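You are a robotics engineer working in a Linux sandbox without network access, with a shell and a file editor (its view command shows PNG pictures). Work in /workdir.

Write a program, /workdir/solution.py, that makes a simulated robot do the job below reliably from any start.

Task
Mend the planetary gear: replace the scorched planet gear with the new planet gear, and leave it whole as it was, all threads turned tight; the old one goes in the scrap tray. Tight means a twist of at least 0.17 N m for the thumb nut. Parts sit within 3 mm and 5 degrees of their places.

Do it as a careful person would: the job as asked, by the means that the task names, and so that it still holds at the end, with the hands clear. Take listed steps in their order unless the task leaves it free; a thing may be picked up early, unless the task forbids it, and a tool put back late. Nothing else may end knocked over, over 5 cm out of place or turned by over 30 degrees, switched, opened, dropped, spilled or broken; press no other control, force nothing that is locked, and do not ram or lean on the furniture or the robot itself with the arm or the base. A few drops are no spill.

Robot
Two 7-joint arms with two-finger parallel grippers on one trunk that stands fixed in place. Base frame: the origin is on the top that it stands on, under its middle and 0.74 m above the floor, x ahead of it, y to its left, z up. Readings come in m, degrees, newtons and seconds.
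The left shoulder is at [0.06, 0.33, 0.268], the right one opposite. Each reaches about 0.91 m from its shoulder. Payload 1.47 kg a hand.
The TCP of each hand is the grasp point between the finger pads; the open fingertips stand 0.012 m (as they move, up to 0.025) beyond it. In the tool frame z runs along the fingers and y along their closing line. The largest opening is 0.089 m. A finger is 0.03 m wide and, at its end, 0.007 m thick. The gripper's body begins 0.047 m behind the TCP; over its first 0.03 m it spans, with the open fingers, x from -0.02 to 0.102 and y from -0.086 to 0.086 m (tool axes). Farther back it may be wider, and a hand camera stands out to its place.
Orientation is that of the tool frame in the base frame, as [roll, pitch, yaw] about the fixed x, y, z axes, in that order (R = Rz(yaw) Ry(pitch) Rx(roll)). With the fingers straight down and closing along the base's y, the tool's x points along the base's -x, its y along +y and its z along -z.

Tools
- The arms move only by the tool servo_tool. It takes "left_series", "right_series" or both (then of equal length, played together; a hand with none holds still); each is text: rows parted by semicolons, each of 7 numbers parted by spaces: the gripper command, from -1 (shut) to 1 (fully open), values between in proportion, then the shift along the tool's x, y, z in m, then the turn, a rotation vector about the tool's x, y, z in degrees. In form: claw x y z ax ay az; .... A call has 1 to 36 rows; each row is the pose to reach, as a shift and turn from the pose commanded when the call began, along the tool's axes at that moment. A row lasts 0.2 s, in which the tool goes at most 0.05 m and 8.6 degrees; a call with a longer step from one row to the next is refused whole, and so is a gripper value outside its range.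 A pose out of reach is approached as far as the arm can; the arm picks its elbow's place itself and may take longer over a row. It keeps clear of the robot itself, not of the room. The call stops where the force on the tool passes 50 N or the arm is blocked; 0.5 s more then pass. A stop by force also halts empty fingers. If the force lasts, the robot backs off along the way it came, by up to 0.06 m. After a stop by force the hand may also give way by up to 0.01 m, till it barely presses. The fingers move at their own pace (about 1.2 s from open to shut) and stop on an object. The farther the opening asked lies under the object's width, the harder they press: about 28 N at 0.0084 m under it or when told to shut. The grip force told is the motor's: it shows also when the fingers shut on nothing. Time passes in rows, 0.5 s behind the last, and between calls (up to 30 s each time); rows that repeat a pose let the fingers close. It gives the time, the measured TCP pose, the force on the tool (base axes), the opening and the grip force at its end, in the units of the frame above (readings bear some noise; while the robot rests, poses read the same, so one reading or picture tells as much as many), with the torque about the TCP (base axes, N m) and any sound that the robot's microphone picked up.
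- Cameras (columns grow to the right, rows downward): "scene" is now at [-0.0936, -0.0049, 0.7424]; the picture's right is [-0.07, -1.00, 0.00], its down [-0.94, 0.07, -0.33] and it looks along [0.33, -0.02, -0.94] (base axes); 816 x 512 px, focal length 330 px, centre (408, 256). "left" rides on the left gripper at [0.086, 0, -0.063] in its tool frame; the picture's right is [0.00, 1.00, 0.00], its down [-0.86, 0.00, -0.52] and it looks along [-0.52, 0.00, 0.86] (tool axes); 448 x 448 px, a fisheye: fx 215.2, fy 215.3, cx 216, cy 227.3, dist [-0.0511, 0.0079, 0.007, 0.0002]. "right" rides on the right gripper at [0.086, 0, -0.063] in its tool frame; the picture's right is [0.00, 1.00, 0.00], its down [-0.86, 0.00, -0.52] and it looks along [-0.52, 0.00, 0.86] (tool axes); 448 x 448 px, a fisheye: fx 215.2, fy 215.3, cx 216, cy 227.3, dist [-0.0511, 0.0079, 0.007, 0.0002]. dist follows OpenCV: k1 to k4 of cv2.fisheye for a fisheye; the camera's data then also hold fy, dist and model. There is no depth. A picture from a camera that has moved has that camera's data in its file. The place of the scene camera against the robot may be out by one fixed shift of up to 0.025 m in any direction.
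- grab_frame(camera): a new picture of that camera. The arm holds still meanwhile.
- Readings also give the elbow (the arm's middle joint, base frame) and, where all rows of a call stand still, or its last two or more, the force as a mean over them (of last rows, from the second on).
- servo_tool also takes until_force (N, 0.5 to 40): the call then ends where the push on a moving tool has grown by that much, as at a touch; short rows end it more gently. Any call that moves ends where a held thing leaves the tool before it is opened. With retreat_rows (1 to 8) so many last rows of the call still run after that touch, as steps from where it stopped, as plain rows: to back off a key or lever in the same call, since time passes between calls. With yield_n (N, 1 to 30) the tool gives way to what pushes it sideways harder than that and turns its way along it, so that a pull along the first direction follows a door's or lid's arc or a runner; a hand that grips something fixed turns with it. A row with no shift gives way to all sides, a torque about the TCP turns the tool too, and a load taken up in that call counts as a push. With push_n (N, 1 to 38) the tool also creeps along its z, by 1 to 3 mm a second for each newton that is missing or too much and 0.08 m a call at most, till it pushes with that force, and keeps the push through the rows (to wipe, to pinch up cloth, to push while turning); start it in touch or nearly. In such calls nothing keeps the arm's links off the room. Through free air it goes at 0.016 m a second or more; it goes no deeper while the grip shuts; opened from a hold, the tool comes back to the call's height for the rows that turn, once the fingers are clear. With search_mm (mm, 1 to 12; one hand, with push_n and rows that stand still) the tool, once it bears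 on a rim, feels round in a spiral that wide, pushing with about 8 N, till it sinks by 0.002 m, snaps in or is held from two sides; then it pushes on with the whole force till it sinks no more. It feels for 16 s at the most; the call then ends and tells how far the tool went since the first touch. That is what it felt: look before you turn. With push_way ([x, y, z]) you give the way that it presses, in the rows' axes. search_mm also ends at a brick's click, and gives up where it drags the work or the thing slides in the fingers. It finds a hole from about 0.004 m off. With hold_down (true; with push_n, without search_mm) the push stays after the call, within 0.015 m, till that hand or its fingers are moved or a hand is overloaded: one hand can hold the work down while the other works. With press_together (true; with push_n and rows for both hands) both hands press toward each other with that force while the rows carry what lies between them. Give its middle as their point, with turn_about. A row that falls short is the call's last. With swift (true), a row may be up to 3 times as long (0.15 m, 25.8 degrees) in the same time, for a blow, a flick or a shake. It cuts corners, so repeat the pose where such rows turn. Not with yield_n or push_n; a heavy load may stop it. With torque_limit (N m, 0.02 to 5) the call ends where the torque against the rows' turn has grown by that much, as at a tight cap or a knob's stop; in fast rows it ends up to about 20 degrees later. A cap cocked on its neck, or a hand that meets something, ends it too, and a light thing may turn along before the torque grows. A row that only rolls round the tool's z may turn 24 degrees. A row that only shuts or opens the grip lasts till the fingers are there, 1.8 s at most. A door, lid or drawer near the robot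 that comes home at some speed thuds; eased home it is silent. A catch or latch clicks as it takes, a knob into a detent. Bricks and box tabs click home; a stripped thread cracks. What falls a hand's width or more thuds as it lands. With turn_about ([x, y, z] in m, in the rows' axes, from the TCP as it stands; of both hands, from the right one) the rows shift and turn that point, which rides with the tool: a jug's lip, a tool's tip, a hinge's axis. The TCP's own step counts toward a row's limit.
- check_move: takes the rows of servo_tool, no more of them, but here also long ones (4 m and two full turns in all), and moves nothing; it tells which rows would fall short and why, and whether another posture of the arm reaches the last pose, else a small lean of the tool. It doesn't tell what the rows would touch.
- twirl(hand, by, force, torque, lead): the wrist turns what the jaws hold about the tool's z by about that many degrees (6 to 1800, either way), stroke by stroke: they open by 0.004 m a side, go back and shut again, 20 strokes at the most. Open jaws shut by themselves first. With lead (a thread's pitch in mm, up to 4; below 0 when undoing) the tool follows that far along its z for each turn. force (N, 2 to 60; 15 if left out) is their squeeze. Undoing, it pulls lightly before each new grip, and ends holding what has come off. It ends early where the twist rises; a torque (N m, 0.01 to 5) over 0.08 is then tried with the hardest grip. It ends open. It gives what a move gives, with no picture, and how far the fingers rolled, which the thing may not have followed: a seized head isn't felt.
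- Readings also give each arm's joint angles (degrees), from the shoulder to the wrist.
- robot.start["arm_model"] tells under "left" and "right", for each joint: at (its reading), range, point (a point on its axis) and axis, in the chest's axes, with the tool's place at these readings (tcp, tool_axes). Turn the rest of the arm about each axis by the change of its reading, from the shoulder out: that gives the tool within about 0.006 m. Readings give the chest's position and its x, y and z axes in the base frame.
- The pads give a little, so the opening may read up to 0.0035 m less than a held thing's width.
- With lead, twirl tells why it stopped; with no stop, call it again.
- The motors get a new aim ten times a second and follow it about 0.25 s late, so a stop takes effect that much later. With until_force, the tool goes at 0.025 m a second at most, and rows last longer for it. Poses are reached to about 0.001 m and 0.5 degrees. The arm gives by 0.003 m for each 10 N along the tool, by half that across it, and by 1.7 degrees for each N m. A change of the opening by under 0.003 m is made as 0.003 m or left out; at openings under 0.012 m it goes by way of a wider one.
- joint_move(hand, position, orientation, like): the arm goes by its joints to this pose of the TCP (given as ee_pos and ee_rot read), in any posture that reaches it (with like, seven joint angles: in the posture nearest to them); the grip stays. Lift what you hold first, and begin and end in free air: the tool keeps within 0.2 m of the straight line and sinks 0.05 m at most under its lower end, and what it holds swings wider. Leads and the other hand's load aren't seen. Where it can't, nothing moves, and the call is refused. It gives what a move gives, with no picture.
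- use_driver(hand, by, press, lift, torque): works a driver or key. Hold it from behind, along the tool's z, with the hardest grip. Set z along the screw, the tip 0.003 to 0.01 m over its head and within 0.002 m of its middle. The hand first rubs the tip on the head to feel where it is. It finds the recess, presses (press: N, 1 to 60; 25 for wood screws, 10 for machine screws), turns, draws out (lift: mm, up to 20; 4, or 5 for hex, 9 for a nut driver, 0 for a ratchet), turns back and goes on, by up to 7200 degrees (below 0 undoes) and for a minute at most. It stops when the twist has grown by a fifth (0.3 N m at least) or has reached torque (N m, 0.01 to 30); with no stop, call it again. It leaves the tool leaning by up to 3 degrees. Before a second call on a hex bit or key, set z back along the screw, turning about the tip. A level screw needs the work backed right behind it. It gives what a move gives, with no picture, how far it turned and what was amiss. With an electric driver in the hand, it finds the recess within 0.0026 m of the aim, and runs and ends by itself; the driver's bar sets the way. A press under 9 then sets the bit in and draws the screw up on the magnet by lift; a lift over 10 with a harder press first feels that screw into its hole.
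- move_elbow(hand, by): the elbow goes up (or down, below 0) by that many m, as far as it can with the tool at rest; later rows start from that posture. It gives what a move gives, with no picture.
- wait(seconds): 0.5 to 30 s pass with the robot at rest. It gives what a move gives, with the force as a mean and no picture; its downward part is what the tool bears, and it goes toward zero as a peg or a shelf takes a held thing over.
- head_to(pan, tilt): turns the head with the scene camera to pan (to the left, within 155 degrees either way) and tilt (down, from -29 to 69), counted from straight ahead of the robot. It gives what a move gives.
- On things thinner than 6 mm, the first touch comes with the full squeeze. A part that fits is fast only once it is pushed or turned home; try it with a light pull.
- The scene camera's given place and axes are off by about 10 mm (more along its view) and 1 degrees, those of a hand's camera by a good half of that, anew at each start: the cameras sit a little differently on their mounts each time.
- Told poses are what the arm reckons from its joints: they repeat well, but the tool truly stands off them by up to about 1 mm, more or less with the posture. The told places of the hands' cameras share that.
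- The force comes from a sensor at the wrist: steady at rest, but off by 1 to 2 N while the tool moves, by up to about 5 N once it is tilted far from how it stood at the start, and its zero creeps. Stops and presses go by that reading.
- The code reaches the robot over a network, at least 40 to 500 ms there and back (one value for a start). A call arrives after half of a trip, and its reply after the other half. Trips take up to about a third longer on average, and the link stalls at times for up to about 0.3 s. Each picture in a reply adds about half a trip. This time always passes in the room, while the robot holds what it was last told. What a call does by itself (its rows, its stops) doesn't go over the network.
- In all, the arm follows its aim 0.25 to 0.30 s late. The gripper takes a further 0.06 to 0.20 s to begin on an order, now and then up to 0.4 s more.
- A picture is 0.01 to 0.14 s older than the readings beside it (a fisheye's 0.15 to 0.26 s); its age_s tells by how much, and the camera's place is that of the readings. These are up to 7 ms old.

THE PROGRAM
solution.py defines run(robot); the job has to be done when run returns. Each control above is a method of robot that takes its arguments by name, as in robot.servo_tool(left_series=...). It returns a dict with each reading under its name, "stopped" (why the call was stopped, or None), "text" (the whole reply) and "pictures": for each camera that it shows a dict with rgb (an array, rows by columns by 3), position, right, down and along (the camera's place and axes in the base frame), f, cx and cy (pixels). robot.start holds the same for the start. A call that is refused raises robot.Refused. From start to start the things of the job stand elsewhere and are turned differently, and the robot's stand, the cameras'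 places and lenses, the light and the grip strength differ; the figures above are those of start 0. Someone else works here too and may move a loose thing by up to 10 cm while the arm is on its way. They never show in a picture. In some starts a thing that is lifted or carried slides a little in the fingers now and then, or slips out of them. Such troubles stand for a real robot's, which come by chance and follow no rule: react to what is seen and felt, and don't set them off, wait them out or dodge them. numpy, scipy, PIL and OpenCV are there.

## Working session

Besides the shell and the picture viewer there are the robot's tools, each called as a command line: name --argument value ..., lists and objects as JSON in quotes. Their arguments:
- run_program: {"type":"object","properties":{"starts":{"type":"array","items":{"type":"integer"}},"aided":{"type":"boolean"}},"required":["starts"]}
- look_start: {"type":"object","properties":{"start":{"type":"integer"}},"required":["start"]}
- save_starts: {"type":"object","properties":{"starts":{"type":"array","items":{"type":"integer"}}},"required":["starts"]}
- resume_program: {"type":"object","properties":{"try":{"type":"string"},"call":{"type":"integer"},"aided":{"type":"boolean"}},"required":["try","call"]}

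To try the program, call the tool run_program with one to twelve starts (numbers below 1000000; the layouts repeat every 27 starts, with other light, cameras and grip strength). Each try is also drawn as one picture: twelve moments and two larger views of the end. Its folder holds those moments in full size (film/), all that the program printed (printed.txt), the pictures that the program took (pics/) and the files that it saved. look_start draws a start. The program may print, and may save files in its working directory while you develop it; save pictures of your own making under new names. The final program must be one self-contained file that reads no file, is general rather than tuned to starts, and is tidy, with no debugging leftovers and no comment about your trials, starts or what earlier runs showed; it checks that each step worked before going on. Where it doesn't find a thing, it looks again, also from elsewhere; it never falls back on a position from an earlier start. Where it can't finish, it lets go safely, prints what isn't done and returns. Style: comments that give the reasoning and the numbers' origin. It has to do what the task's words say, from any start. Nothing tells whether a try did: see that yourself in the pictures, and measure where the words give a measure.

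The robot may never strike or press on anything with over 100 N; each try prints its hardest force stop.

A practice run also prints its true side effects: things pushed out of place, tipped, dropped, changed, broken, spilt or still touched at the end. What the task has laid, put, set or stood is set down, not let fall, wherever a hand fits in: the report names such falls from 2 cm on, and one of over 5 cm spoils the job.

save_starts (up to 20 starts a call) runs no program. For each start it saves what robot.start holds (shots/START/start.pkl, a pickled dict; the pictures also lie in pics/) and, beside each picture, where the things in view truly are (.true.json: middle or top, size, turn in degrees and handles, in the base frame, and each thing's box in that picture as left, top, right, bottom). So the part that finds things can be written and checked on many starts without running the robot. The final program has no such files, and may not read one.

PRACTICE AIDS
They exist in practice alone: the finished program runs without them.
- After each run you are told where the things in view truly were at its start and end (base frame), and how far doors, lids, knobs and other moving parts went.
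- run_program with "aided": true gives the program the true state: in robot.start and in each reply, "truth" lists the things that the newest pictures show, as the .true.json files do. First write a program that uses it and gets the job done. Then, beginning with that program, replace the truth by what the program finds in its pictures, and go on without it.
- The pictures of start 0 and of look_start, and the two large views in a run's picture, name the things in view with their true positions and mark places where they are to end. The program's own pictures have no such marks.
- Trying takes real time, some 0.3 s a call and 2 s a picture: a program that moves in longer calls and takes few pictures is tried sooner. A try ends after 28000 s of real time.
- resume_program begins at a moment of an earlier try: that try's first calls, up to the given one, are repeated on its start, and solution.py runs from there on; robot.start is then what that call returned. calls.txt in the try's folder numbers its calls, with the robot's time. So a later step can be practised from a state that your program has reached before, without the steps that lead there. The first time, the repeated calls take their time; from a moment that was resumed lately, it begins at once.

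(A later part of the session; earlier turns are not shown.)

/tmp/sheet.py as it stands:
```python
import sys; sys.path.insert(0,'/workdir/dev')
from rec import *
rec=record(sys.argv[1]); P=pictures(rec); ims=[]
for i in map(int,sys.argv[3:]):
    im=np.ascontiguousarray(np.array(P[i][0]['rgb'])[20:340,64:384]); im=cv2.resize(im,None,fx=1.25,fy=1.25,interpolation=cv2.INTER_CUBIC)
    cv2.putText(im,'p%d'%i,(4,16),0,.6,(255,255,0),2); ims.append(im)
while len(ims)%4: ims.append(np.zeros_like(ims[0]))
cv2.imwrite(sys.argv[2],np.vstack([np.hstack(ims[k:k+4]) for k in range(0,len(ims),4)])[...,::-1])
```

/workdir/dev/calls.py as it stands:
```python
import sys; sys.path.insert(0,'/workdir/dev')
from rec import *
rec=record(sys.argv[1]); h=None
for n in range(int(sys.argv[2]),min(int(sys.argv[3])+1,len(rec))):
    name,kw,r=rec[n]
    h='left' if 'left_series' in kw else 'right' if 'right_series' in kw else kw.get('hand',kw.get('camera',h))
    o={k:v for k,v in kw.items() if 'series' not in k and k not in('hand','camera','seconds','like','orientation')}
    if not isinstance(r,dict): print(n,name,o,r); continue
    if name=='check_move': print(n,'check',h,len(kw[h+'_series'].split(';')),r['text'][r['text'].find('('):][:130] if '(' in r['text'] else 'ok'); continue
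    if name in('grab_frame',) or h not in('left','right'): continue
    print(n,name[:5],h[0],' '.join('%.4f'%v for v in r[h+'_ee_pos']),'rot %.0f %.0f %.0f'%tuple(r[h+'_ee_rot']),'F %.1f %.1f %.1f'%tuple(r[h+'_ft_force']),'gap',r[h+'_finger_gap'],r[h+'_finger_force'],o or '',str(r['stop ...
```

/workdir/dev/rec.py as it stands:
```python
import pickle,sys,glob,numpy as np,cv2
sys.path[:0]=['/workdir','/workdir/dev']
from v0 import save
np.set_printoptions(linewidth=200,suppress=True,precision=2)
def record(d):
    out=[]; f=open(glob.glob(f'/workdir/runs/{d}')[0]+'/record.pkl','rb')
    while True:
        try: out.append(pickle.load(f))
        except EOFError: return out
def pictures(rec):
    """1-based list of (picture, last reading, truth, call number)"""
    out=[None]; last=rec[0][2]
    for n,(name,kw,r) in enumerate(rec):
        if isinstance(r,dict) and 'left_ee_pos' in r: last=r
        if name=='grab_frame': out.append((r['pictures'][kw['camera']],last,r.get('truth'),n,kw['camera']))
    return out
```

```bash
cd /workdir && python /tmp/sheet.py 039_start70 /tmp/s.png 21 22 23 24; grep -v margin runs/039_start67/log.txt | sed -n '/c405 p61/q;p' | tail -12 | cut -c1-150; python dev/calls.py 039_start67 240 252 | cut -c1-170;  python dev/calls.py 039_start67 372 405 | cut -c1-140
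```

```text
 554s c312 p42 lying carrier [0.2584 -0.0742 0.0240] [0.2000 0.2026 0.96] 1.7731 0.8280
 554s c312 p42 FALLEN carrier [0.2584 -0.0742 0.0240] [0.2000 0.2026 0.96]
 563s c314 p42 grip [0.2646 -0.0680 0.0464 45.0 0.0000 0.0000] 0.0341 [-0.0020 -0.0000] 16.5389 0.0300
 576s c322 p43 over spot carrier [0.3069 -0.0891] 0.0000 0.0387
 580s c324 p43 set down carrier 0.0002 True
 585s c328 p44 parked ([0.3070 -0.0885], 94.0000) [0.3070 -0.0889] -142.3000
 602s c341 p47 picked carrier expected [0.0001 -0.0000] seen [-0.0000 0.0000]
 608s c346 p48 hover carrier [-0.0000 0.0000] [-0.0003 0.0002] 0.0824
 608s c346 p48 carrier turn -0.1074
 616s c351 p48 probe carrier [0.0000 0.0000] foot 0.0661 F [0.4000 -0.1000 -0.90]
 619s c353 p48 home carrier 0 -0.0002 F [0.4000 -0.2000 0.2000]
 623s c357 p49 fitted carrier -0.1074
240 servo r 0.1156 -0.1384 0.0459 rot 180 0 0 F 0.4 0.2 0.1 gap 0.0237 27.7 {'until_force': 2} in row 6 (right hand): the force on the tool changed by as muc
241 servo r 0.1156 -0.1384 0.0459 rot 180 0 0 F 0.4 0.1 -0.2 gap 0.0395 0.1  
242 servo r 0.1157 -0.1390 0.0857 rot -180 0 0 F 0.3 0.0 -0.4 gap 0.0395 0.1  
243 servo r 0.1159 -0.1386 0.1251 rot -180 0 0 F 0.7 0.3 -0.2 gap 0.0395 0.0  
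244 wait r 0.1159 -0.1387 0.1250 rot 180 0 0 F 0.6 0.1 -0.3 gap 0.0395 0.0  
246 check right 12 ok
247 servo r 0.0883 0.1476 0.1243 rot 180 0 0 F 0.2 0.2 -0.4 gap 0.0889 0.0  in row 9 (left hand): the arm was blocked (arm near the other 
248 servo r 0.0896 0.1470 0.1245 rot 180 0 0 F 0.4 0.2 -0.3 gap 0.0889 0.0  
249 servo r 0.0896 0.1470 0.1253 rot 180 0 0 F 0.5 0.2 -0.4 gap 0.0889 0.0  
250 servo r 0.0895 0.1470 0.1254 rot 180 0 0 F 0.4 0.1 -0.2 gap 0.0889 0.1  
251 check right 6 (row 3: the arm would meet the other arm; short by 0.006 m and 0.0 degrees; another posture of the arm reaches the last pose)
252 check right 7 (row 3: the arm would meet the other arm; short by 0.006 m and 0.0 degrees; another posture of the arm reaches the last pose)
374 servo r 0.2311 -0.1047 0.1254 rot 180 -0 -45 F 0.6 0.1 0.2 gap 0.052 0.0  
375 servo r 0.2310 -0.1045 0.0723 rot 180 -0 -45 F 0.4 0.0 0.1 gap 0.052 0.0 {'until_force': 5} 
376 wait r 0.2310 -0.1044 0.0725 rot 180 -0 -45 F 0.1 -0.1 0.0 gap 0.052 0.1  
378 check right 9 ok
379 servo r 0.2049 0.0349 0.1999 rot 180 0 0 F 0.7 -0.1 -0.3 gap 0.0889 0.2  
380 wait r 0.2050 0.0347 0.1998 rot 180 0 -0 F 0.4 0.1 -0.3 gap 0.0889 0.0  
382 check right 9 ok
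383 servo r 0.2315 -0.1051 0.1251 rot -180 0 -45 F 0.5 -0.1 -0.3 gap 0.0889 0.0  
384 wait r 0.2314 -0.1049 0.1251 rot -180 0 -45 F 0.7 0.2 -0.3 gap 0.0889 0.0  
386 servo r 0.2323 -0.1049 0.1248 rot -180 0 -45 F 0.6 0.0 -0.2 gap 0.052 0.1  
387 servo r 0.2318 -0.1052 0.0726 rot -180 0 -45 F 0.5 0.2 -0.1 gap 0.052 0.0 {'until_force': 5} 
388 wait r 0.2318 -0.1051 0.0728 rot -180 0 -45 F 0.6 0.0 -0.2 gap 0.052 0.2  
390 check right 9 ok
391 servo r 0.2047 0.0349 0.1997 rot 180 -0 0 F 0.6 -0.1 -0.2 gap 0.0889 0.1  
392 wait r 0.2048 0.0346 0.1996 rot -180 -0 0 F 0.6 -0.2 -0.5 gap 0.0889 0.0  
394 check right 9 ok
395 servo r 0.2315 -0.1053 0.1252 rot -180 0 -45 F 0.2 -0.1 -0.2 gap 0.0889 0.1  
396 wait r 0.2316 -0.1050 0.1252 rot -180 -0 -45 F 0.3 0.1 -0.3 gap 0.0889 0.1  
398 servo r 0.2315 -0.1050 0.1251 rot -180 -0 -45 F 0.4 -0.1 -0.1 gap 0.052 0.1  
399 servo r 0.2316 -0.1050 0.0723 rot -180 -0 -45 F 0.5 0.0 -0.1 gap 0.052 0.1 {'until_force': 5} 
400 wait r 0.2317 -0.1049 0.0725 rot -180 -0 -45 F 0.3 0.1 -0.1 gap 0.052 0.0  
402 check right 9 ok
403 servo r 0.2051 0.0355 0.1999 rot -180 -0 0 F 0.4 0.2 -0.6 gap 0.0889 0.0  
404 wait r 0.2051 0.0352 0.1997 rot -180 -0 0 F 0.2 0.0 -0.6 gap 0.0889 0.1  
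```

View /tmp/s.png

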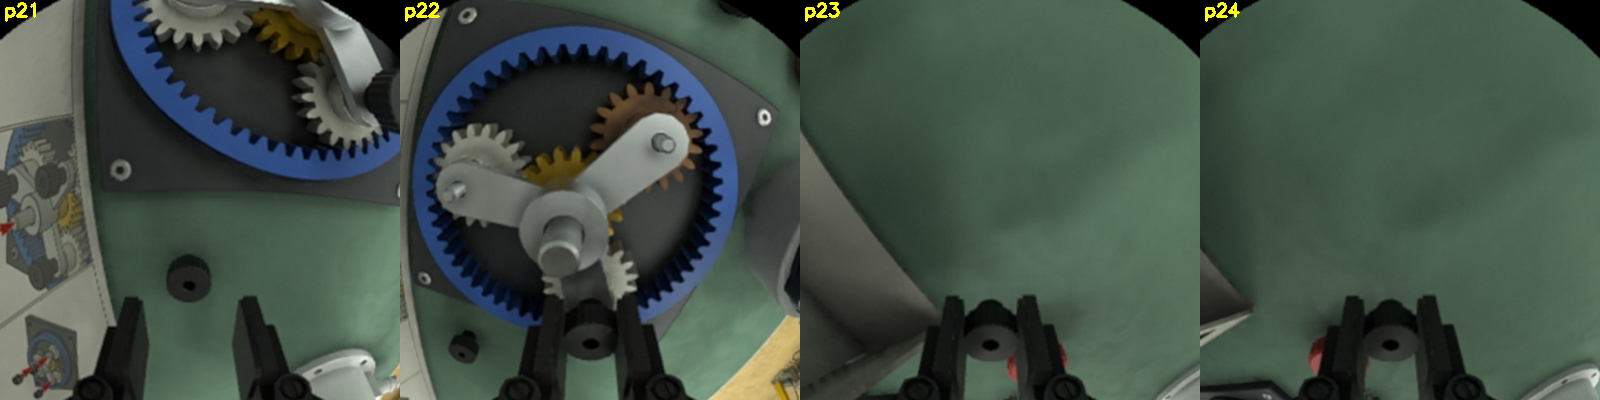

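```bash
cd /workdir && ls && wc -l src/* && cat src/a_head.py
```

```text
build.sh
dev
final.py
main.py
old
pics
runs
shots
solution.py
src
start0
tool_over.py
  134 src/a_head.py
  481 src/b_vision.py
  296 src/c_arm.py
  871 src/d_job.py
   67 src/z_dev.py
 1849 total
"""Replace the scorched planet of a planetary gear.

The hand wheel, the three thumb nuts and the carrier come off and are stood on the mat, the
scorched planet goes into the scrap tray, and the new planet and the rest go on in reverse order.
The fits leave about 0.5 mm of play while the hand camera sits up to 10 mm off its told place, so
the camera is first calibrated on the ring gear. Every loose part is looked for afresh before it
is gripped, and every fit is checked by the height at which the part comes to rest.

Lengths are in m and angles in degrees, in the base frame. The top of the bench is z = 0.
"""
import contextlib
import functools
import itertools
import math
from dataclasses import dataclass, field, replace

import cv2
import numpy as np
from scipy import ndimage
from scipy.optimize import least_squares
from scipy.spatial.transform import Rotation


@dataclass(frozen=True, eq=False)
class Kind:
    """The measures of one kind of part, as calibrated pictures and the fingers give them.

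    Heights count from its foot.
    """
    name: str
    colour: str     # the mask of View.masks that shows it
    height: float   # of its top face
    waist: float    # height of its widest outline
    radius: float   # of that outline
    bore: float     # radius of the hole in its top face, 0 where there is none
    width: float    # across the place where the fingers take it
    hang: float     # TCP height for the grip: the fingertips end 0.025 below, clear of what is wider
    opening: float  # of the fingers on their way down round it
    seat: float     # height of its foot in the assembled gear
    stack: tuple    # its round pieces: radius, bottom and top of each


WHEEL = Kind('hand wheel', 'red', 0.027, 0.022, 0.0195, 0, 0.039, 0.035, 0.055, 0.064,
             ((0.010, 0, 0.015), (0.0195, 0.015, 0.027)))
NUT = Kind('thumb nut', 'black', 0.022, 0.016, 0.0115, 0.0029, 0.0227, 0.0325, 0.032, 0.045,
           ((0.0063, 0, 0.010), (0.0114, 0.010, 0.022)))
CARRIER = Kind('carrier', 'steel', 0.020, 0.005, 0.055, 0.0062, 0.030, 0.033, 0.040, 0.039,
               ((0.015, 0.005, 0.020),))
NEW = Kind('new planet', 'white', 0.024, 0.011, 0.023, 0.0069, 0.0238, 0.0422, 0.034, 0.014,
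           ((0.0235, 0, 0.012), (0.012, 0.012, 0.024)))
OLD = replace(NEW, name='scorched planet', colour='brown')

# The gear has module 2.5 mm, with 18 teeth on sun and planets and so 54 on the ring.
# Its other measures, and the tray's, are read off calibrated pictures too.
TEETH, RING_TEETH = 18, 54
STUD_RADIUS = 0.045        # the pitch radii of sun and planet together
RING_PITCH_RADIUS = 0.0675
RING_RADIUS = 0.0792       # the outer edge of its blue top face, as pictures show it
RING_TOP = 0.030
TOOTH_TOP = 0.012          # above a planet's foot
ARM_HALF = 0.010           # half the width of a carrier's arm
PLATE_HALF, PLATE_TOP = 0.09, 0.013
STUD_TOP = 0.0535
SHAFT_TOP = 0.076
LEAD = 0.001               # M6, right-handed
TRAY_HALF = np.array([0.060, 0.0475])
TRAY_RIM, TRAY_FLOOR = 0.024, 0.004

TRAVEL = 0.125             # TCP height at which the fingertips clear the whole gear by 9 mm
UPRIGHTS = np.array([(0.06, -0.33), (0, 0), (0.06, 0.33)])  # right arm's base, camera mast, left arm's base
MIDDLE = (0.2, 0)          # in front of the mast, where nothing overhangs the bench
GIVE = 0.0003              # of the arm along the tool for each newton, by the robot's data
SHUT, WIDE = 0.0, 0.089    # the fingers' range
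# Steps for a pose, which is x, y, z, yaw, pitch and lean.
UP = np.array([0, 0, 1., 0, 0, 0])
TURN = np.array([0, 0, 0, 1., 0, 0])


class Trouble(Exception):
    """A step did not work out."""


class OutOfReach(Trouble):
    """The arm at work can't get there; the other one may."""


class Astray(Trouble):
    """The part is not where it should be: it has left the fingers, or fallen over."""


class Lost(Exception):
    """The part is not to be found; trying again is of no use."""


def wrap(angle, period=360):
    return (angle + period / 2) % period - period / 2


def unit(angle):
    angle = np.radians(angle)
    return np.stack([np.cos(angle), np.sin(angle)], -1)


def azimuth(vector):
    return math.degrees(math.atan2(vector[1], vector[0]))


def turned(xy, angle):
    c, s = unit(angle)
    return xy @ np.array([[c, s], [-s, c]])


def length(vector):
    return np.linalg.norm(vector, axis=-1)


def grid(centre, half, step):
    """The points of a square patch, as an array of rows by columns by 2."""
    ticks = np.arange(-round(half / step), round(half / step) + 1) * step
    return np.stack(np.meshgrid(centre[0] + ticks, centre[1] + ticks, indexing='ij'), -1)


def pose(xy, z, yaw, pitch=0, lean=0):
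    """A tool pose. With no pitch and lean the fingers point down; yaw is the camera's side."""
    return np.array([xy[0], xy[1], z, yaw, pitch, lean], float)


FINGERS_DOWN = np.diag([1., -1, -1])


def tool_axes(at):
    return FINGERS_DOWN @ Rotation.from_euler('ZYX', at[3:] * [-1, 1, 1], degrees=True).as_matrix()
```

```bash
cd /workdir && cat src/b_vision.py
```

```text
# ---------------------------------------------------------------------------------- seeing

class View:
    """A picture that can be sampled at points of the room.

    mount corrects the told camera: a shift and a rotation vector, both in its own axes.
    mat is the mat's hue in this camera. Colours count from it, which cancels the colour cast.
    """

    def __init__(self, picture, mount=np.zeros(6), mat=None):
        self.picture, self.mat = picture, mat
        self.rgb = picture['rgb'].astype(np.float32)
        self.told_place = np.array(picture['position'], float)
        self.told_axes = np.array([picture[k] for k in ('right', 'down', 'along')], float).T
        self.place, self.axes = self.mounted(mount)
        # A fisheye's corners are black.
        self.clear = ndimage.minimum_filter(cv2.blur(self.rgb.max(-1), (5, 5)), 5) > 7

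    def mounted(self, mount):
        return (self.told_place + self.told_axes @ mount[:3],
                self.told_axes @ Rotation.from_rotvec(mount[3:6]).as_matrix())

    def rays(self, xy, z):
        """Directions to the points, in the camera's axes."""
        z = np.broadcast_to(z, xy.shape[:-1])[..., None]
        return (np.concatenate([xy, z], -1) - self.place) @ self.axes

    def pixels(self, xy, z):
        ray, picture = self.rays(xy, z), self.picture
        if picture.get('model') == 'fisheye':
            off = length(ray[..., :2]) + 1e-12
            angle = np.arctan2(off, ray[..., 2])
            scale = angle * np.polyval([*picture['dist'][::-1], 1], angle ** 2) / off
        else:
            scale = 1 / np.maximum(ray[..., 2], 1e-3)
        focal = [picture['f'], picture.get('fy', picture['f'])]
        return (ray[..., :2] * scale[..., None] * focal + [picture['cx'], picture['cy']]).astype(np.float32)

    def cast(self, points, z):
        """Where the camera's rays through these points meet the level z."""
        rays = points - self.place
        return self.place[:2] + rays[..., :2] * (z - self.place[2]) / rays[..., 2:]

    def hide(self, points):
        """Count what lies behind the hull of these points as unseen."""
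        hull = cv2.convexHull(self.pixels(points[:, :2], points[:, 2])).round().astype(np.int32)
        self.clear &= cv2.fillConvexPoly(np.ones(self.clear.shape, np.uint8), hull, 0) > 0

    def sample(self, xy, z):
        return cv2.remap(self.rgb, self.pixels(xy, z), None, cv2.INTER_CUBIC).clip(0)

    def sees(self, xy, z):
        return cv2.remap(self.clear.astype(np.uint8), self.pixels(xy, z), None, cv2.INTER_NEAREST) > 0

    def learn_mat(self, centre):
        """Take the commonest hue round the gear's base plate (0.09 to its sides) for the mat's."""
        xy = grid(centre, 0.19, 0.003)
        hues = hue(self.sample(xy, 0))[self.sees(xy, 0) & (length(xy - centre) > 0.12)]
        guesses = hues[::len(hues) // 200 + 1]
        near = length(guesses[:, None] - hues) < 0.05
        self.mat = hues[near[near.sum(1).argmax()]].mean(0)

    def mat_level(self):
        """How bright the mat is over the whole picture."""
        rgb = cv2.resize(self.rgb, None, fx=0.25, fy=0.25, interpolation=cv2.INTER_AREA)
        mat = length(hue(rgb) - self.mat) < 0.12
        return np.median(rgb[..., 1][mat]) if mat.any() else rgb.mean()

    def masks(self, xy, z):
        """What the points of a patch look like.

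        Counted from the green mat, whose own hue scatters by 0.04, anything grey lies at about
        (0.24, 0.15), the brown planet at (0.7, -0.25), and red at 0.7 or more with blue above 0.
        """
        rgb, seen = cv2.GaussianBlur(self.sample(xy, z), (0, 0), 0.7), self.sees(xy, z)
        tint = hue(rgb) - self.mat
        red, blue = tint[..., 0], tint[..., 1]
        mat = seen & (length(tint) < 0.12)
        light = rgb[..., 1] / (np.median(rgb[..., 1][mat]) if mat.mean() > 0.1 else self.mat_level())
        grey = ~mat & (length(tint - [0.24, 0.15]) < 0.22)
        return {'seen': seen, 'mat': mat, 'steel': grey & (light > 0.7), 'white': grey & (light > 0.95),
                'black': grey & (light < 1.05), 'shade': light < 0.6,
                'red': (red > 0.55) & (blue > 0),
                'brown': (red > 0.45) & (red < 1.1) & (blue < 0) & (blue > -0.7)}


def hue(rgb):
    """Red and blue against green, as logarithms; the 8 grey levels tame the grain of dark places."""
    level = np.log(rgb + 8)
    return level[..., [0, 2]] - level[..., [1]]


def blueness(rgb):
    return rgb[..., 2] - rgb[..., 0]


def redness(rgb):
    return rgb[..., 0] - rgb[..., 1]


def darkness(rgb):
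    return -rgb.mean(-1)


def stencil(outline, band):
    """A kernel that gives the mean inside an outline less the mean in a band round it.

    outline holds each point's distance from it, below 0 inside.
    """
    inside, round_it = outline < 0, (outline > band[0]) & (outline < band[1])
    return (inside / inside.sum() - round_it / round_it.sum()).astype(np.float32)


def correlate(image, kernel):
    return cv2.filter2D(image.astype(np.float32), -1, kernel, borderType=cv2.BORDER_CONSTANT)


def edge_points(view, centre, z, radius, slack, signal, angles):
    """Where signal falls most steeply outward, along spokes; and how steeply."""
    step, margin = 0.0002, 10
    reach = round(slack / step) + margin
    radii = radius + np.arange(-reach, reach + 1) * step
    spokes = unit(angles)
    profile = signal(view.sample(centre + spokes[:, None] * radii[:, None], z))
    fall = -ndimage.gaussian_filter1d(profile, 2.5, axis=1, order=1)
    rows, peak = np.arange(len(spokes)), fall[:, margin:-margin].argmax(1) + margin
    before, top, after = (fall[rows, peak + k] for k in (-1, 0, 1))
    between = np.clip(0.5 * (after - before) / (2 * top - before - after + 1e-9), -1, 1)
    return centre + spokes * (radii[peak] + step * between)[:, None], top


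def fit_circle(view, centre, z, radius, signal, angles=np.arange(0, 360, 6)):
    """Centre, radius and scatter of a round edge that lies within 2 mm of the guess."""
    design = np.c_[unit(angles), np.ones(len(angles))]
    for slack in (0.002, 0.0014, 0.001):
        points, steep = edge_points(view, centre, z, radius, slack, signal, angles)
        radii, miss = length(points - centre), np.zeros(len(angles))
        for _ in range(5):
            weight = np.clip(steep / (np.median(steep) + 1e-9), 0.01, 1) / np.hypot(1, miss / 0.0003)
            fit = np.linalg.lstsq(design * weight[:, None], radii * weight, rcond=None)[0]
            miss = radii - design @ fit
        centre, radius = centre + fit[:2], max(fit[2], 0.002)
    return centre, radius, np.median(abs(miss))


def phase(values, angles, order):
    """Azimuth of one of `order` evenly spaced peaks, and their strength against the values' spread."""
    wave = np.mean((values - values.mean()) * np.exp(1j * order * np.radians(angles)))
    return np.degrees(np.angle(wave)) / order, abs(wave) / (values.std() + 1e-9)


def round_trip(view, centre, z, radii):
    """The azimuths at which a ring is in sight, and its colour there."""
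    angles = np.arange(0, 360, 0.5)
    xy = centre + unit(angles)[:, None] * np.linspace(*radii, 6)[:, None]
    seen = view.sees(xy, z).all(1)
    return angles[seen], view.sample(xy, z).mean(1)[seen]


def find_ring(view, near, within):
    """Centre and apparent radius of the blue ring gear, or None."""
    step = 0.001 if within < 0.1 else 0.002
    xy = grid(near, within + 0.1, step)
    rgb = view.sample(xy, RING_TOP)
    blue = blueness(rgb) / (rgb.mean(-1) + 20)
    # The ring is bluer than the band round it by about half its brightness; half of that will do.
    radii, best = length(grid((0, 0), 0.095, step)), (0.25, None)
    # An uncalibrated camera's height is out by up to 7 %, and the ring's size with it.
    for radius in RING_RADIUS + np.arange(-0.006, 0.007, 0.003):
        score = correlate(blue, stencil(np.where(radii < radius - 0.007, 1, radii - radius), (0.002, 0.008)))
        score[length(xy - near) > within] = 0
        if score.max() > best[0]:
            best = score.max(), (xy.reshape(-1, 2)[score.argmax()], radius)
    note('margin', 'ring', best[0], best[1] is not None)
    return best[1]


def fit_mount(pictures, near):
    """The hand camera's mount and the ring's centre, from pictures of the ring at varied poses."""
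    fit = np.array([0, 0, 0, 0, 0, 0, *near, RING_RADIUS])
    angles = np.arange(0, 360, 2)
    for first in (True, False, False):
        sightings = []
        for picture in pictures:
            view = View(picture, fit[:6])
            ring = find_ring(view, near, 0.03) if first else (fit[6:8], fit[8])
            if ring is None:
                continue
            points, steep = edge_points(view, ring[0], RING_TOP, ring[1], 0.003 if first else 0.0015,
                                        blueness, angles)
            # Where the ring's outer wall faces the camera, it would be taken for the top's edge.
            sheer = ((view.place[:2] - points) * unit(angles)).sum(1) < 0
            sightings.append((view, view.rays(points[sheer & (steep > 0.5 * np.percentile(steep, 70))], RING_TOP)))
        if len(sightings) < 5:
            raise Trouble('the hand camera does not see the ring gear')

        def misses(guess):
            parts = []
            for view, rays in sightings:
                place, axes = view.mounted(guess)
                rays = rays @ axes.T
                points = place[:2] + rays[:, :2] * (RING_TOP - place[2]) / rays[:, 2:]
                parts.append((length(points - guess[6:8]) - guess[8]) / 0.0003)
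            # The told spread of the mount keeps the fit from wandering where pictures say little.
            return np.concatenate(parts + [guess[:3] / 0.003, guess[3:6] / 0.005,
                                           (guess[8:] - RING_RADIUS) / 0.00005])

        fit = least_squares(misses, fit, loss='soft_l1', x_scale='jac').x
    note('margin', 'mount', np.median(abs(misses(fit))), len(sightings))
    if np.median(abs(misses(fit))) > 1.5:
        raise Trouble('the pictures of the ring gear do not agree')
    return fit[:6], fit[6:8]


def find_top(view, kind, near, foot, within=0.004):
    """The middle of a part's top face, to about 0.2 mm, or None if no such face is there."""
    z = foot + kind.height
    if kind.bore:
        step = 0.0004
        xy = grid(near, within + kind.bore + 0.004, step)
        kernel = stencil(length(grid((0, 0), kind.bore + 0.003, step)) - kind.bore, (0.0005, 0.003))
        score = correlate(-np.log(view.sample(xy, z).mean(-1) + 8), kernel)
        score[length(xy - near) > within] = 0
        note('margin', 'bore', score.max(), kind.name)
        if score.max() < 0.12:  # even a nut's bore is darker than its face by more than that share
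            return None
        centre, radius, scatter = fit_circle(view, xy.reshape(-1, 2)[score.argmax()], z, kind.bore, darkness)
        note('margin', 'circle', 1000 * (radius - kind.bore), 1000 * scatter, kind.name)
        fits = -0.0006 < radius - kind.bore < 0.001 and scatter < 0.0003  # blur widens a dark spot
    else:
        # Only the rim's far half stands against the background; the near half borders its wall.
        angles = azimuth(near - view.place[:2]) + np.arange(-100, 101, 4)
        spokes, top = unit(angles), kind.radius - 0.001
        guesses = grid(near, within, 0.001).reshape(-1, 1, 2)
        inner, outer = (redness(view.sample(guesses + spokes * (top + k), z)).mean(1) for k in (-0.001, 0.001))
        note('margin', 'rim', float((inner - outer).max()))
        if (inner - outer).max() < 12:  # grey levels; the rim gives 25 to 75
            return None
        centre, radius, scatter = fit_circle(view, guesses[(inner - outer).argmax(), 0], z, top, redness, angles)
        note('margin', 'circle', 1000 * (radius - top), 1000 * scatter, kind.name)
        fits = abs(radius - top) < 0.002 and scatter < 0.0005
    return centre if fits else None


def find_turn(view, kind, centre, foot):
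    """Azimuth of a planet's tooth or of a carrier's arm; 0 for a round part; None if they lack."""
    if kind in (NEW, OLD):
        angles, rgb = round_trip(view, centre, foot + TOOTH_TOP, (0.0215, 0.024))
        # Three teeth must be in sight, and a pure wave would have a strength of 0.71.
        turn, strength = phase(rgb[:, 0], angles, TEETH) if len(angles) > 120 else (0, 0)
        note('margin', 'teeth', float(strength), len(angles))
        return turn if strength > 0.25 else None
    if kind is not CARRIER:
        return 0.0
    # The carrier mirrors its surroundings, so its colour says little. But the colour jumps
    # across an arm's edge and not just inside it: three lines are traced, 2.4 mm apart.
    turns, z, lines = np.arange(0, 360, 0.5), foot + kind.waist, []
    for half in ARM_HALF + np.array([-0.0036, -0.0012, 0.0012]):
        side = np.c_[np.linspace(0.02, 0.044, 9), np.full(9, half)]
        line = np.r_[side, side * [1, -1], [STUD_RADIUS, 0] + half * unit(np.arange(-80, 81, 20))]
        lines.append(centre + np.array([turned(line, turn) for turn in turns]))
    inside, across = length(np.diff([np.log(view.sample(xy, z) + 8) for xy in lines], axis=0)).clip(0, 0.3) / 0.3
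    seen = view.sees(lines[2], z).reshape(3, len(turns) // 3, -1)
    score = ((across - inside).reshape(seen.shape) * seen).sum((0, 2)) / (seen.sum((0, 2)) + 3)
    score = ndimage.gaussian_filter1d(score, 2, mode='wrap')
    note('margin', 'arms', float(score.max()))
    return turns[score.argmax()] if score.max() > 0.22 else None


def outline(kind, xy, turn):
    """Distance from a part's widest outline, below 0 inside."""
    if kind is not CARRIER:
        return length(xy) - kind.radius
    arms = [turned(xy, -turn - 120 * k) for k in range(3)]
    return np.min([np.hypot(a[..., 0] - a[..., 0].clip(0, STUD_RADIUS), a[..., 1]) for a in arms], 0) - ARM_HALF


def find_shapes(view, kind, near, within, foot=0.0):
    """Places that show a part's colour in its outline, the likeliest first."""
    step = 0.002
    xy = grid(near, within + kind.radius + 0.03, step)
    masks = view.masks(xy, foot + kind.waist)
    patch = grid((0, 0), kind.radius + 0.02, step)
    # The band begins 5 mm out, as the part's wall and hub reach beyond the outline when seen aslant.
    score = np.max([correlate(masks[kind.colour] & masks['seen'], stencil(outline(kind, patch, turn), (0.005, 0.016)))
                    for turn in (range(0, 120, 8) if kind is CARRIER else [0])], 0)
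    score = cv2.GaussianBlur(score, (0, 0), 1)
    # Mat all round tells a part from a picture of one in the leaflet.
    band = (length(patch) > kind.radius + 0.005) & (length(patch) < kind.radius + 0.02)
    on_mat = correlate(masks['mat'], (band / band.sum()).astype(np.float32))
    # About half the outline must be filled; less of the carrier's, which mirrors the mat.
    peaks = ((score == ndimage.maximum_filter(score, 11)) & (score > (0.33 if kind is CARRIER else 0.45))
             & (on_mat > 0.3) & (length(xy - near) < within))
    note('margin', 'shape', kind.name, np.c_[score[peaks], on_mat[peaks]][np.argsort(-(score + on_mat)[peaks])][:2])
    return list(xy[peaks][np.argsort(-(score + on_mat)[peaks])])


def find_loose(view, kind, near, within, foot=0.0):
    """Middle and turn of each part of a kind that stands upright in view, the nearest first."""
    found = []
    for place in find_shapes(view, kind, near, within, foot):
        centre = find_top(view, kind, place, foot, 0.006)
        if centre is None:
            continue
        # A nut on its head shows a bore as well, but no wide face round it.
        face = centre + unit(np.arange(0, 360, 10))[:, None] * np.linspace(0.007, 0.01, 4)[:, None]
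        note('margin', 'face', view.masks(face, foot + kind.height)['black'].mean(), kind.name)
        if kind is NUT and view.masks(face, foot + kind.height)['black'].mean() < 0.8:
            continue
        if (turn := find_turn(view, kind, centre, foot)) is not None:
            found.append((centre, turn))
    return sorted(found, key=lambda part: length(part[0] - near))


def drum(centres, radius, *levels):
    """Corners of the prism round the circles about these centres."""
    rim = radius * unit(np.arange(0, 360, 20 * len(centres)))
    return np.array([(*xy, z) for z in levels for centre in centres for xy in centre + rim])


@functools.lru_cache
def solid(kind):
    """The corners of a part's convex pieces, counted from its middle."""
    pieces = [drum([0], *piece) for piece in kind.stack]
    if kind is CARRIER:
        pieces += [drum([0, STUD_RADIUS * unit(angle)], ARM_HALF, 0, kind.waist) for angle in (0, 120, 240)]
    return np.array(pieces) - [0, 0, kind.height / 2]


def attitudes(kind, step):
    """The ways a part may lie. On the mat a nut rests on its foot, foot and head, side or head."""
    tilts = {NUT: (0, 64, 90, 180), CARRIER: range(0, 91, step)}.get(kind, range(0, 181, step))
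    return [Rotation.from_euler('ZYZ', [way, tilt, spin - way], degrees=True).as_matrix() for tilt in tilts
            for way in np.linspace(0, 360, 1 + int(360 / step * math.sin(math.radians(tilt))), endpoint=False)
            for spin in (range(0, 120, 15) if kind is CARRIER else [0])]


def match_solid(views, kind, near, reach, guesses, barred, on_mat=False, alone=False):
    """Score, middle and attitude of the best match of a part's outlines to its colour, and the share filled.

    alone asks for other colours round the outline, or a big patch of the colour would win. Without it
    the bore's dark mouth counts as well, as outlines say little about the tilt.
    """
    spacing, step = max(reach / 20, min(reach / 4, 0.002)), max(reach / 25, kind.radius / 20)
    rise = 0 if kind is NUT else min(reach, 0.038)
    spots = grid(near, reach, spacing)
    places = np.concatenate([np.dstack([spots, np.full(spots.shape[:2], z)])
                             for z in near[2] + np.arange(-rise, rise + spacing / 2, spacing)])
    xy, half = grid(near, kind.radius + 0.02 + 1.5 * reach, step), round((kind.radius + 0.016) / step)

    def shadow(view, pieces):
        image = np.zeros((2 * half + 1,) * 2, np.uint8)
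        for piece in (view.cast(near + pieces, near[2]) - near[:2]) / step + half:
            cv2.fillConvexPoly(image, cv2.convexHull((8 * piece[:, ::-1]).astype(np.int32)), 1, shift=3)
        return image

    sights = []
    for view in views:
        masks = view.masks(xy, near[2])
        # Low down, a nut's wall mirrors the mat and looks like any shadow, so shade counts neither way.
        # Nor does grey on the open mat, where it may be the white planet's bore or its shaded side.
        unsure = masks['shade'] & (kind is NUT) | masks['black'] & (kind is NEW and on_mat)
        colour = np.where(masks[kind.colour], 1., unsure - 1.) * masks['seen']
        cells = ((view.cast(places, near[2]) - xy[0, 0]) / step)[..., ::-1].astype(np.float32)
        sights.append((view, colour, np.log(view.sample(xy, near[2]).mean(-1) + 8), cells))
    pieces, off_limits, best = solid(kind), barred(places), (-np.inf, near, guesses[0], -1)
    # On the mat things come to rest as low as they can, so each mm of height costs 0.8 % of the outline.
    height = 8 * on_mat * places[..., 2] * len(views) * math.pi * (max(kind.stack)[0] / step) ** 2
    for axes in guesses:
        points, fill, bore, area = pieces @ axes.T, 0, 0, 0
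        for view, colour, brightness, cells in sights:
            shape = shadow(view, points)
            kernel, area = shape.astype(np.float32), area + shape.sum()
            if alone:
                band = ndimage.binary_dilation(shape, iterations=round(0.009 / step)) & ~ndimage.binary_dilation(shape)
                kernel -= band * (shape.sum() / band.sum())
            elif kind.bore:
                level = np.sign(axes[:, 2] @ (view.place - near)) * kind.height / 2
                mouth, face = (shadow(view, [drum([0], radius, level) @ axes.T])
                               for radius in (kind.bore, kind.bore + 0.0035))
                contrast = correlate(brightness, (face - mouth) / max((face - mouth).sum(), 1) - mouth / mouth.sum())
                bore += 6 * mouth.sum() * cv2.remap(contrast.clip(max=0.7), cells, None, cv2.INTER_LINEAR)
            fill += cv2.remap(correlate(colour, kernel), cells, None, cv2.INTER_LINEAR)
        score = np.where(off_limits | (places[..., 2] + points[..., 2].min() < -0.002), -np.inf, fill + bore - height)
        if score.max() > best[0]:
            best = score.max(), places.reshape(-1, 3)[score.argmax()], axes, fill.flat[score.argmax()] / area
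    return best


def refine_lie(views, kind, rough, guesses, barred, on_mat):
    """The best match near a rough one, in ever finer steps."""
    match = match_solid(views, kind, rough, 0.012, guesses, barred, on_mat)
    for step in (10, 5):
        tips = (0,) if kind is NUT else (-step, 0, step)
        guesses = [Rotation.from_rotvec(by, degrees=True).as_matrix() @ match[2]
                   for by in itertools.product(tips, tips, (-step, 0, step))]
        match = match_solid(views, kind, match[1], 0.004, guesses, barred, on_mat)
    return match


def find_lying(views, kind, near, barred, off_plate):
    """Middle and axes of a part that lies anyhow within 0.08 m, to 3 mm and 10 degrees, or None."""
    start, duds = np.r_[near, kind.height / 2 if kind is NUT else 0.048], []

    def ruled_out(places):
        return np.any([barred(places)] + [length(places[..., :2] - dud) < 0.025 for dud in duds], 0)

    for _ in range(3):
        _, rough, _, contrast = match_solid(views, kind, start, 0.08, attitudes(kind, 30), ruled_out, alone=True)
        if contrast < 0.5:
            break
        on_mat = off_plate(rough)
        # A part on its head is much like one on its foot, so both are worked out in full.
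        ways_up = [[axes for axes in attitudes(kind, 20) if (axes[2, 2] > -0.1) == up] for up in (True, False)]
        lies = [refine_lie(views, kind, rough, guesses, barred, on_mat) for guesses in ways_up if guesses]
        note('ratio', on_mat, lies[-1][0] / lies[0][0], lies[0][2][2, 2], lies[-1][2][2, 2])
        # Parts are carried upright and mostly land so, which settles a near tie.
        _, middle, axes, fill = lies[-1] if lies[-1][0] > 1.04 * lies[0][0] else lies[0]
        contrast = match_solid(views, kind, middle, 0.002, [axes], barred, alone=True)[3]
        note('lying', kind.name, middle, axes[:, 2], contrast, fill)
        # A perfect outline has a contrast of 2, and the corner of a big patch 0.75. The carrier mirrors the mat.
        if contrast > (0.73 if kind is CARRIER else 0.9) and fill > 0.3:
            return middle, axes
        duds.append(rough[:2])
    return None


def find_tray(view, near, within):
    """Middle and turn of the red tray, or None. What the hand or the old planet hides counts neither way."""
    step = 0.003
    xy = grid(near, within + 0.1, step)
    # Seen aslant, only the tray's own outline is red both at the rim's height and at the foot's.
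    rim, foot = view.masks(xy, TRAY_RIM), view.masks(xy, 0.002)
    seen = rim['seen'] & foot['seen'] & ~rim['brown'] & ~foot['brown']
    red = seen & rim['red'] & foot['red']
    patch, best = grid((0, 0), 0.095, step), (0.65, None)
    for turn in range(0, 180, 4):
        kernel = stencil((abs(turned(patch, -turn)) - TRAY_HALF).max(-1), (0.001, 0.014))
        inside, round_it = (correlate(red, part) / (correlate(seen, part) + 0.02)
                            for part in (kernel.clip(0), -kernel.clip(max=0)))
        score = (inside - round_it) * (correlate(seen, kernel.clip(0)) > 0.3) * (length(xy - near) < within)
        if score.max() > best[0]:
            best = score.max(), (xy.reshape(-1, 2)[score.argmax()], turn)
    note('margin', 'tray', best[0], best[1] is not None)
    return best[1]


def find_studs(views, centre):
    """Azimuths of the three studs, from the nuts on them; that of the scorched planet comes first."""
    angles = np.arange(0, 360, 1.0)
    # A nut's bore is a dark spot that stays on the studs' circle, at the nut's height, in every view.
    spot = 0
    for view in views:
        for radius, sign in ((0.0015, -1), (0.0055, 1)):
            points = centre + STUD_RADIUS * unit(angles)[:, None] + radius * unit(np.arange(0, 360, 30))
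            spot = spot + sign * np.log(view.sample(points, NUT.seat + NUT.height).mean(-1) + 8).mean(1)
    studs = spot.reshape(3, -1).sum(0).argmax() + np.array([0., 120, 240])
    offsets = [wrap(azimuth(top - centre) - stud) for view in views for stud in studs
               if (top := find_top(view, NUT, centre + STUD_RADIUS * unit(stud), NUT.seat, 0.002)) is not None]
    note('margin', 'offsets', len(offsets), len(views))
    if len(offsets) < len(views):
        raise Trouble('the thumb nuts are not to be seen')
    studs += np.median(offsets)
    brown = []
    for stud in studs:
        xy = grid(centre + STUD_RADIUS * unit(stud), 0.02, 0.001)
        brown.append(np.mean([view.masks(xy, OLD.seat + TOOTH_TOP)['brown'].mean() for view in views]))
    note('margin', 'brown', max(brown), np.median(brown))
    # Carrier and nut hide most of a planet, so a small share of brown has to do.
    if max(brown) < 0.08 or max(brown) < 2 * np.median(brown):
        raise Trouble('no planet looks scorched')
    return wrap(np.roll(studs, -np.argmax(brown)))


def meshing_turn(view, centre, stud):
    """Azimuth that a tooth of the planet on this stud must have to stand in a gap of the ring."""
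    angles, rgb = round_trip(view, centre, RING_TOP, (RING_PITCH_RADIUS - 0.0015, RING_PITCH_RADIUS + 0.0015))
    gap = phase(-blueness(rgb), angles, RING_TEETH)[0]
    return stud + (gap - stud) * RING_TEETH / TEETH
```

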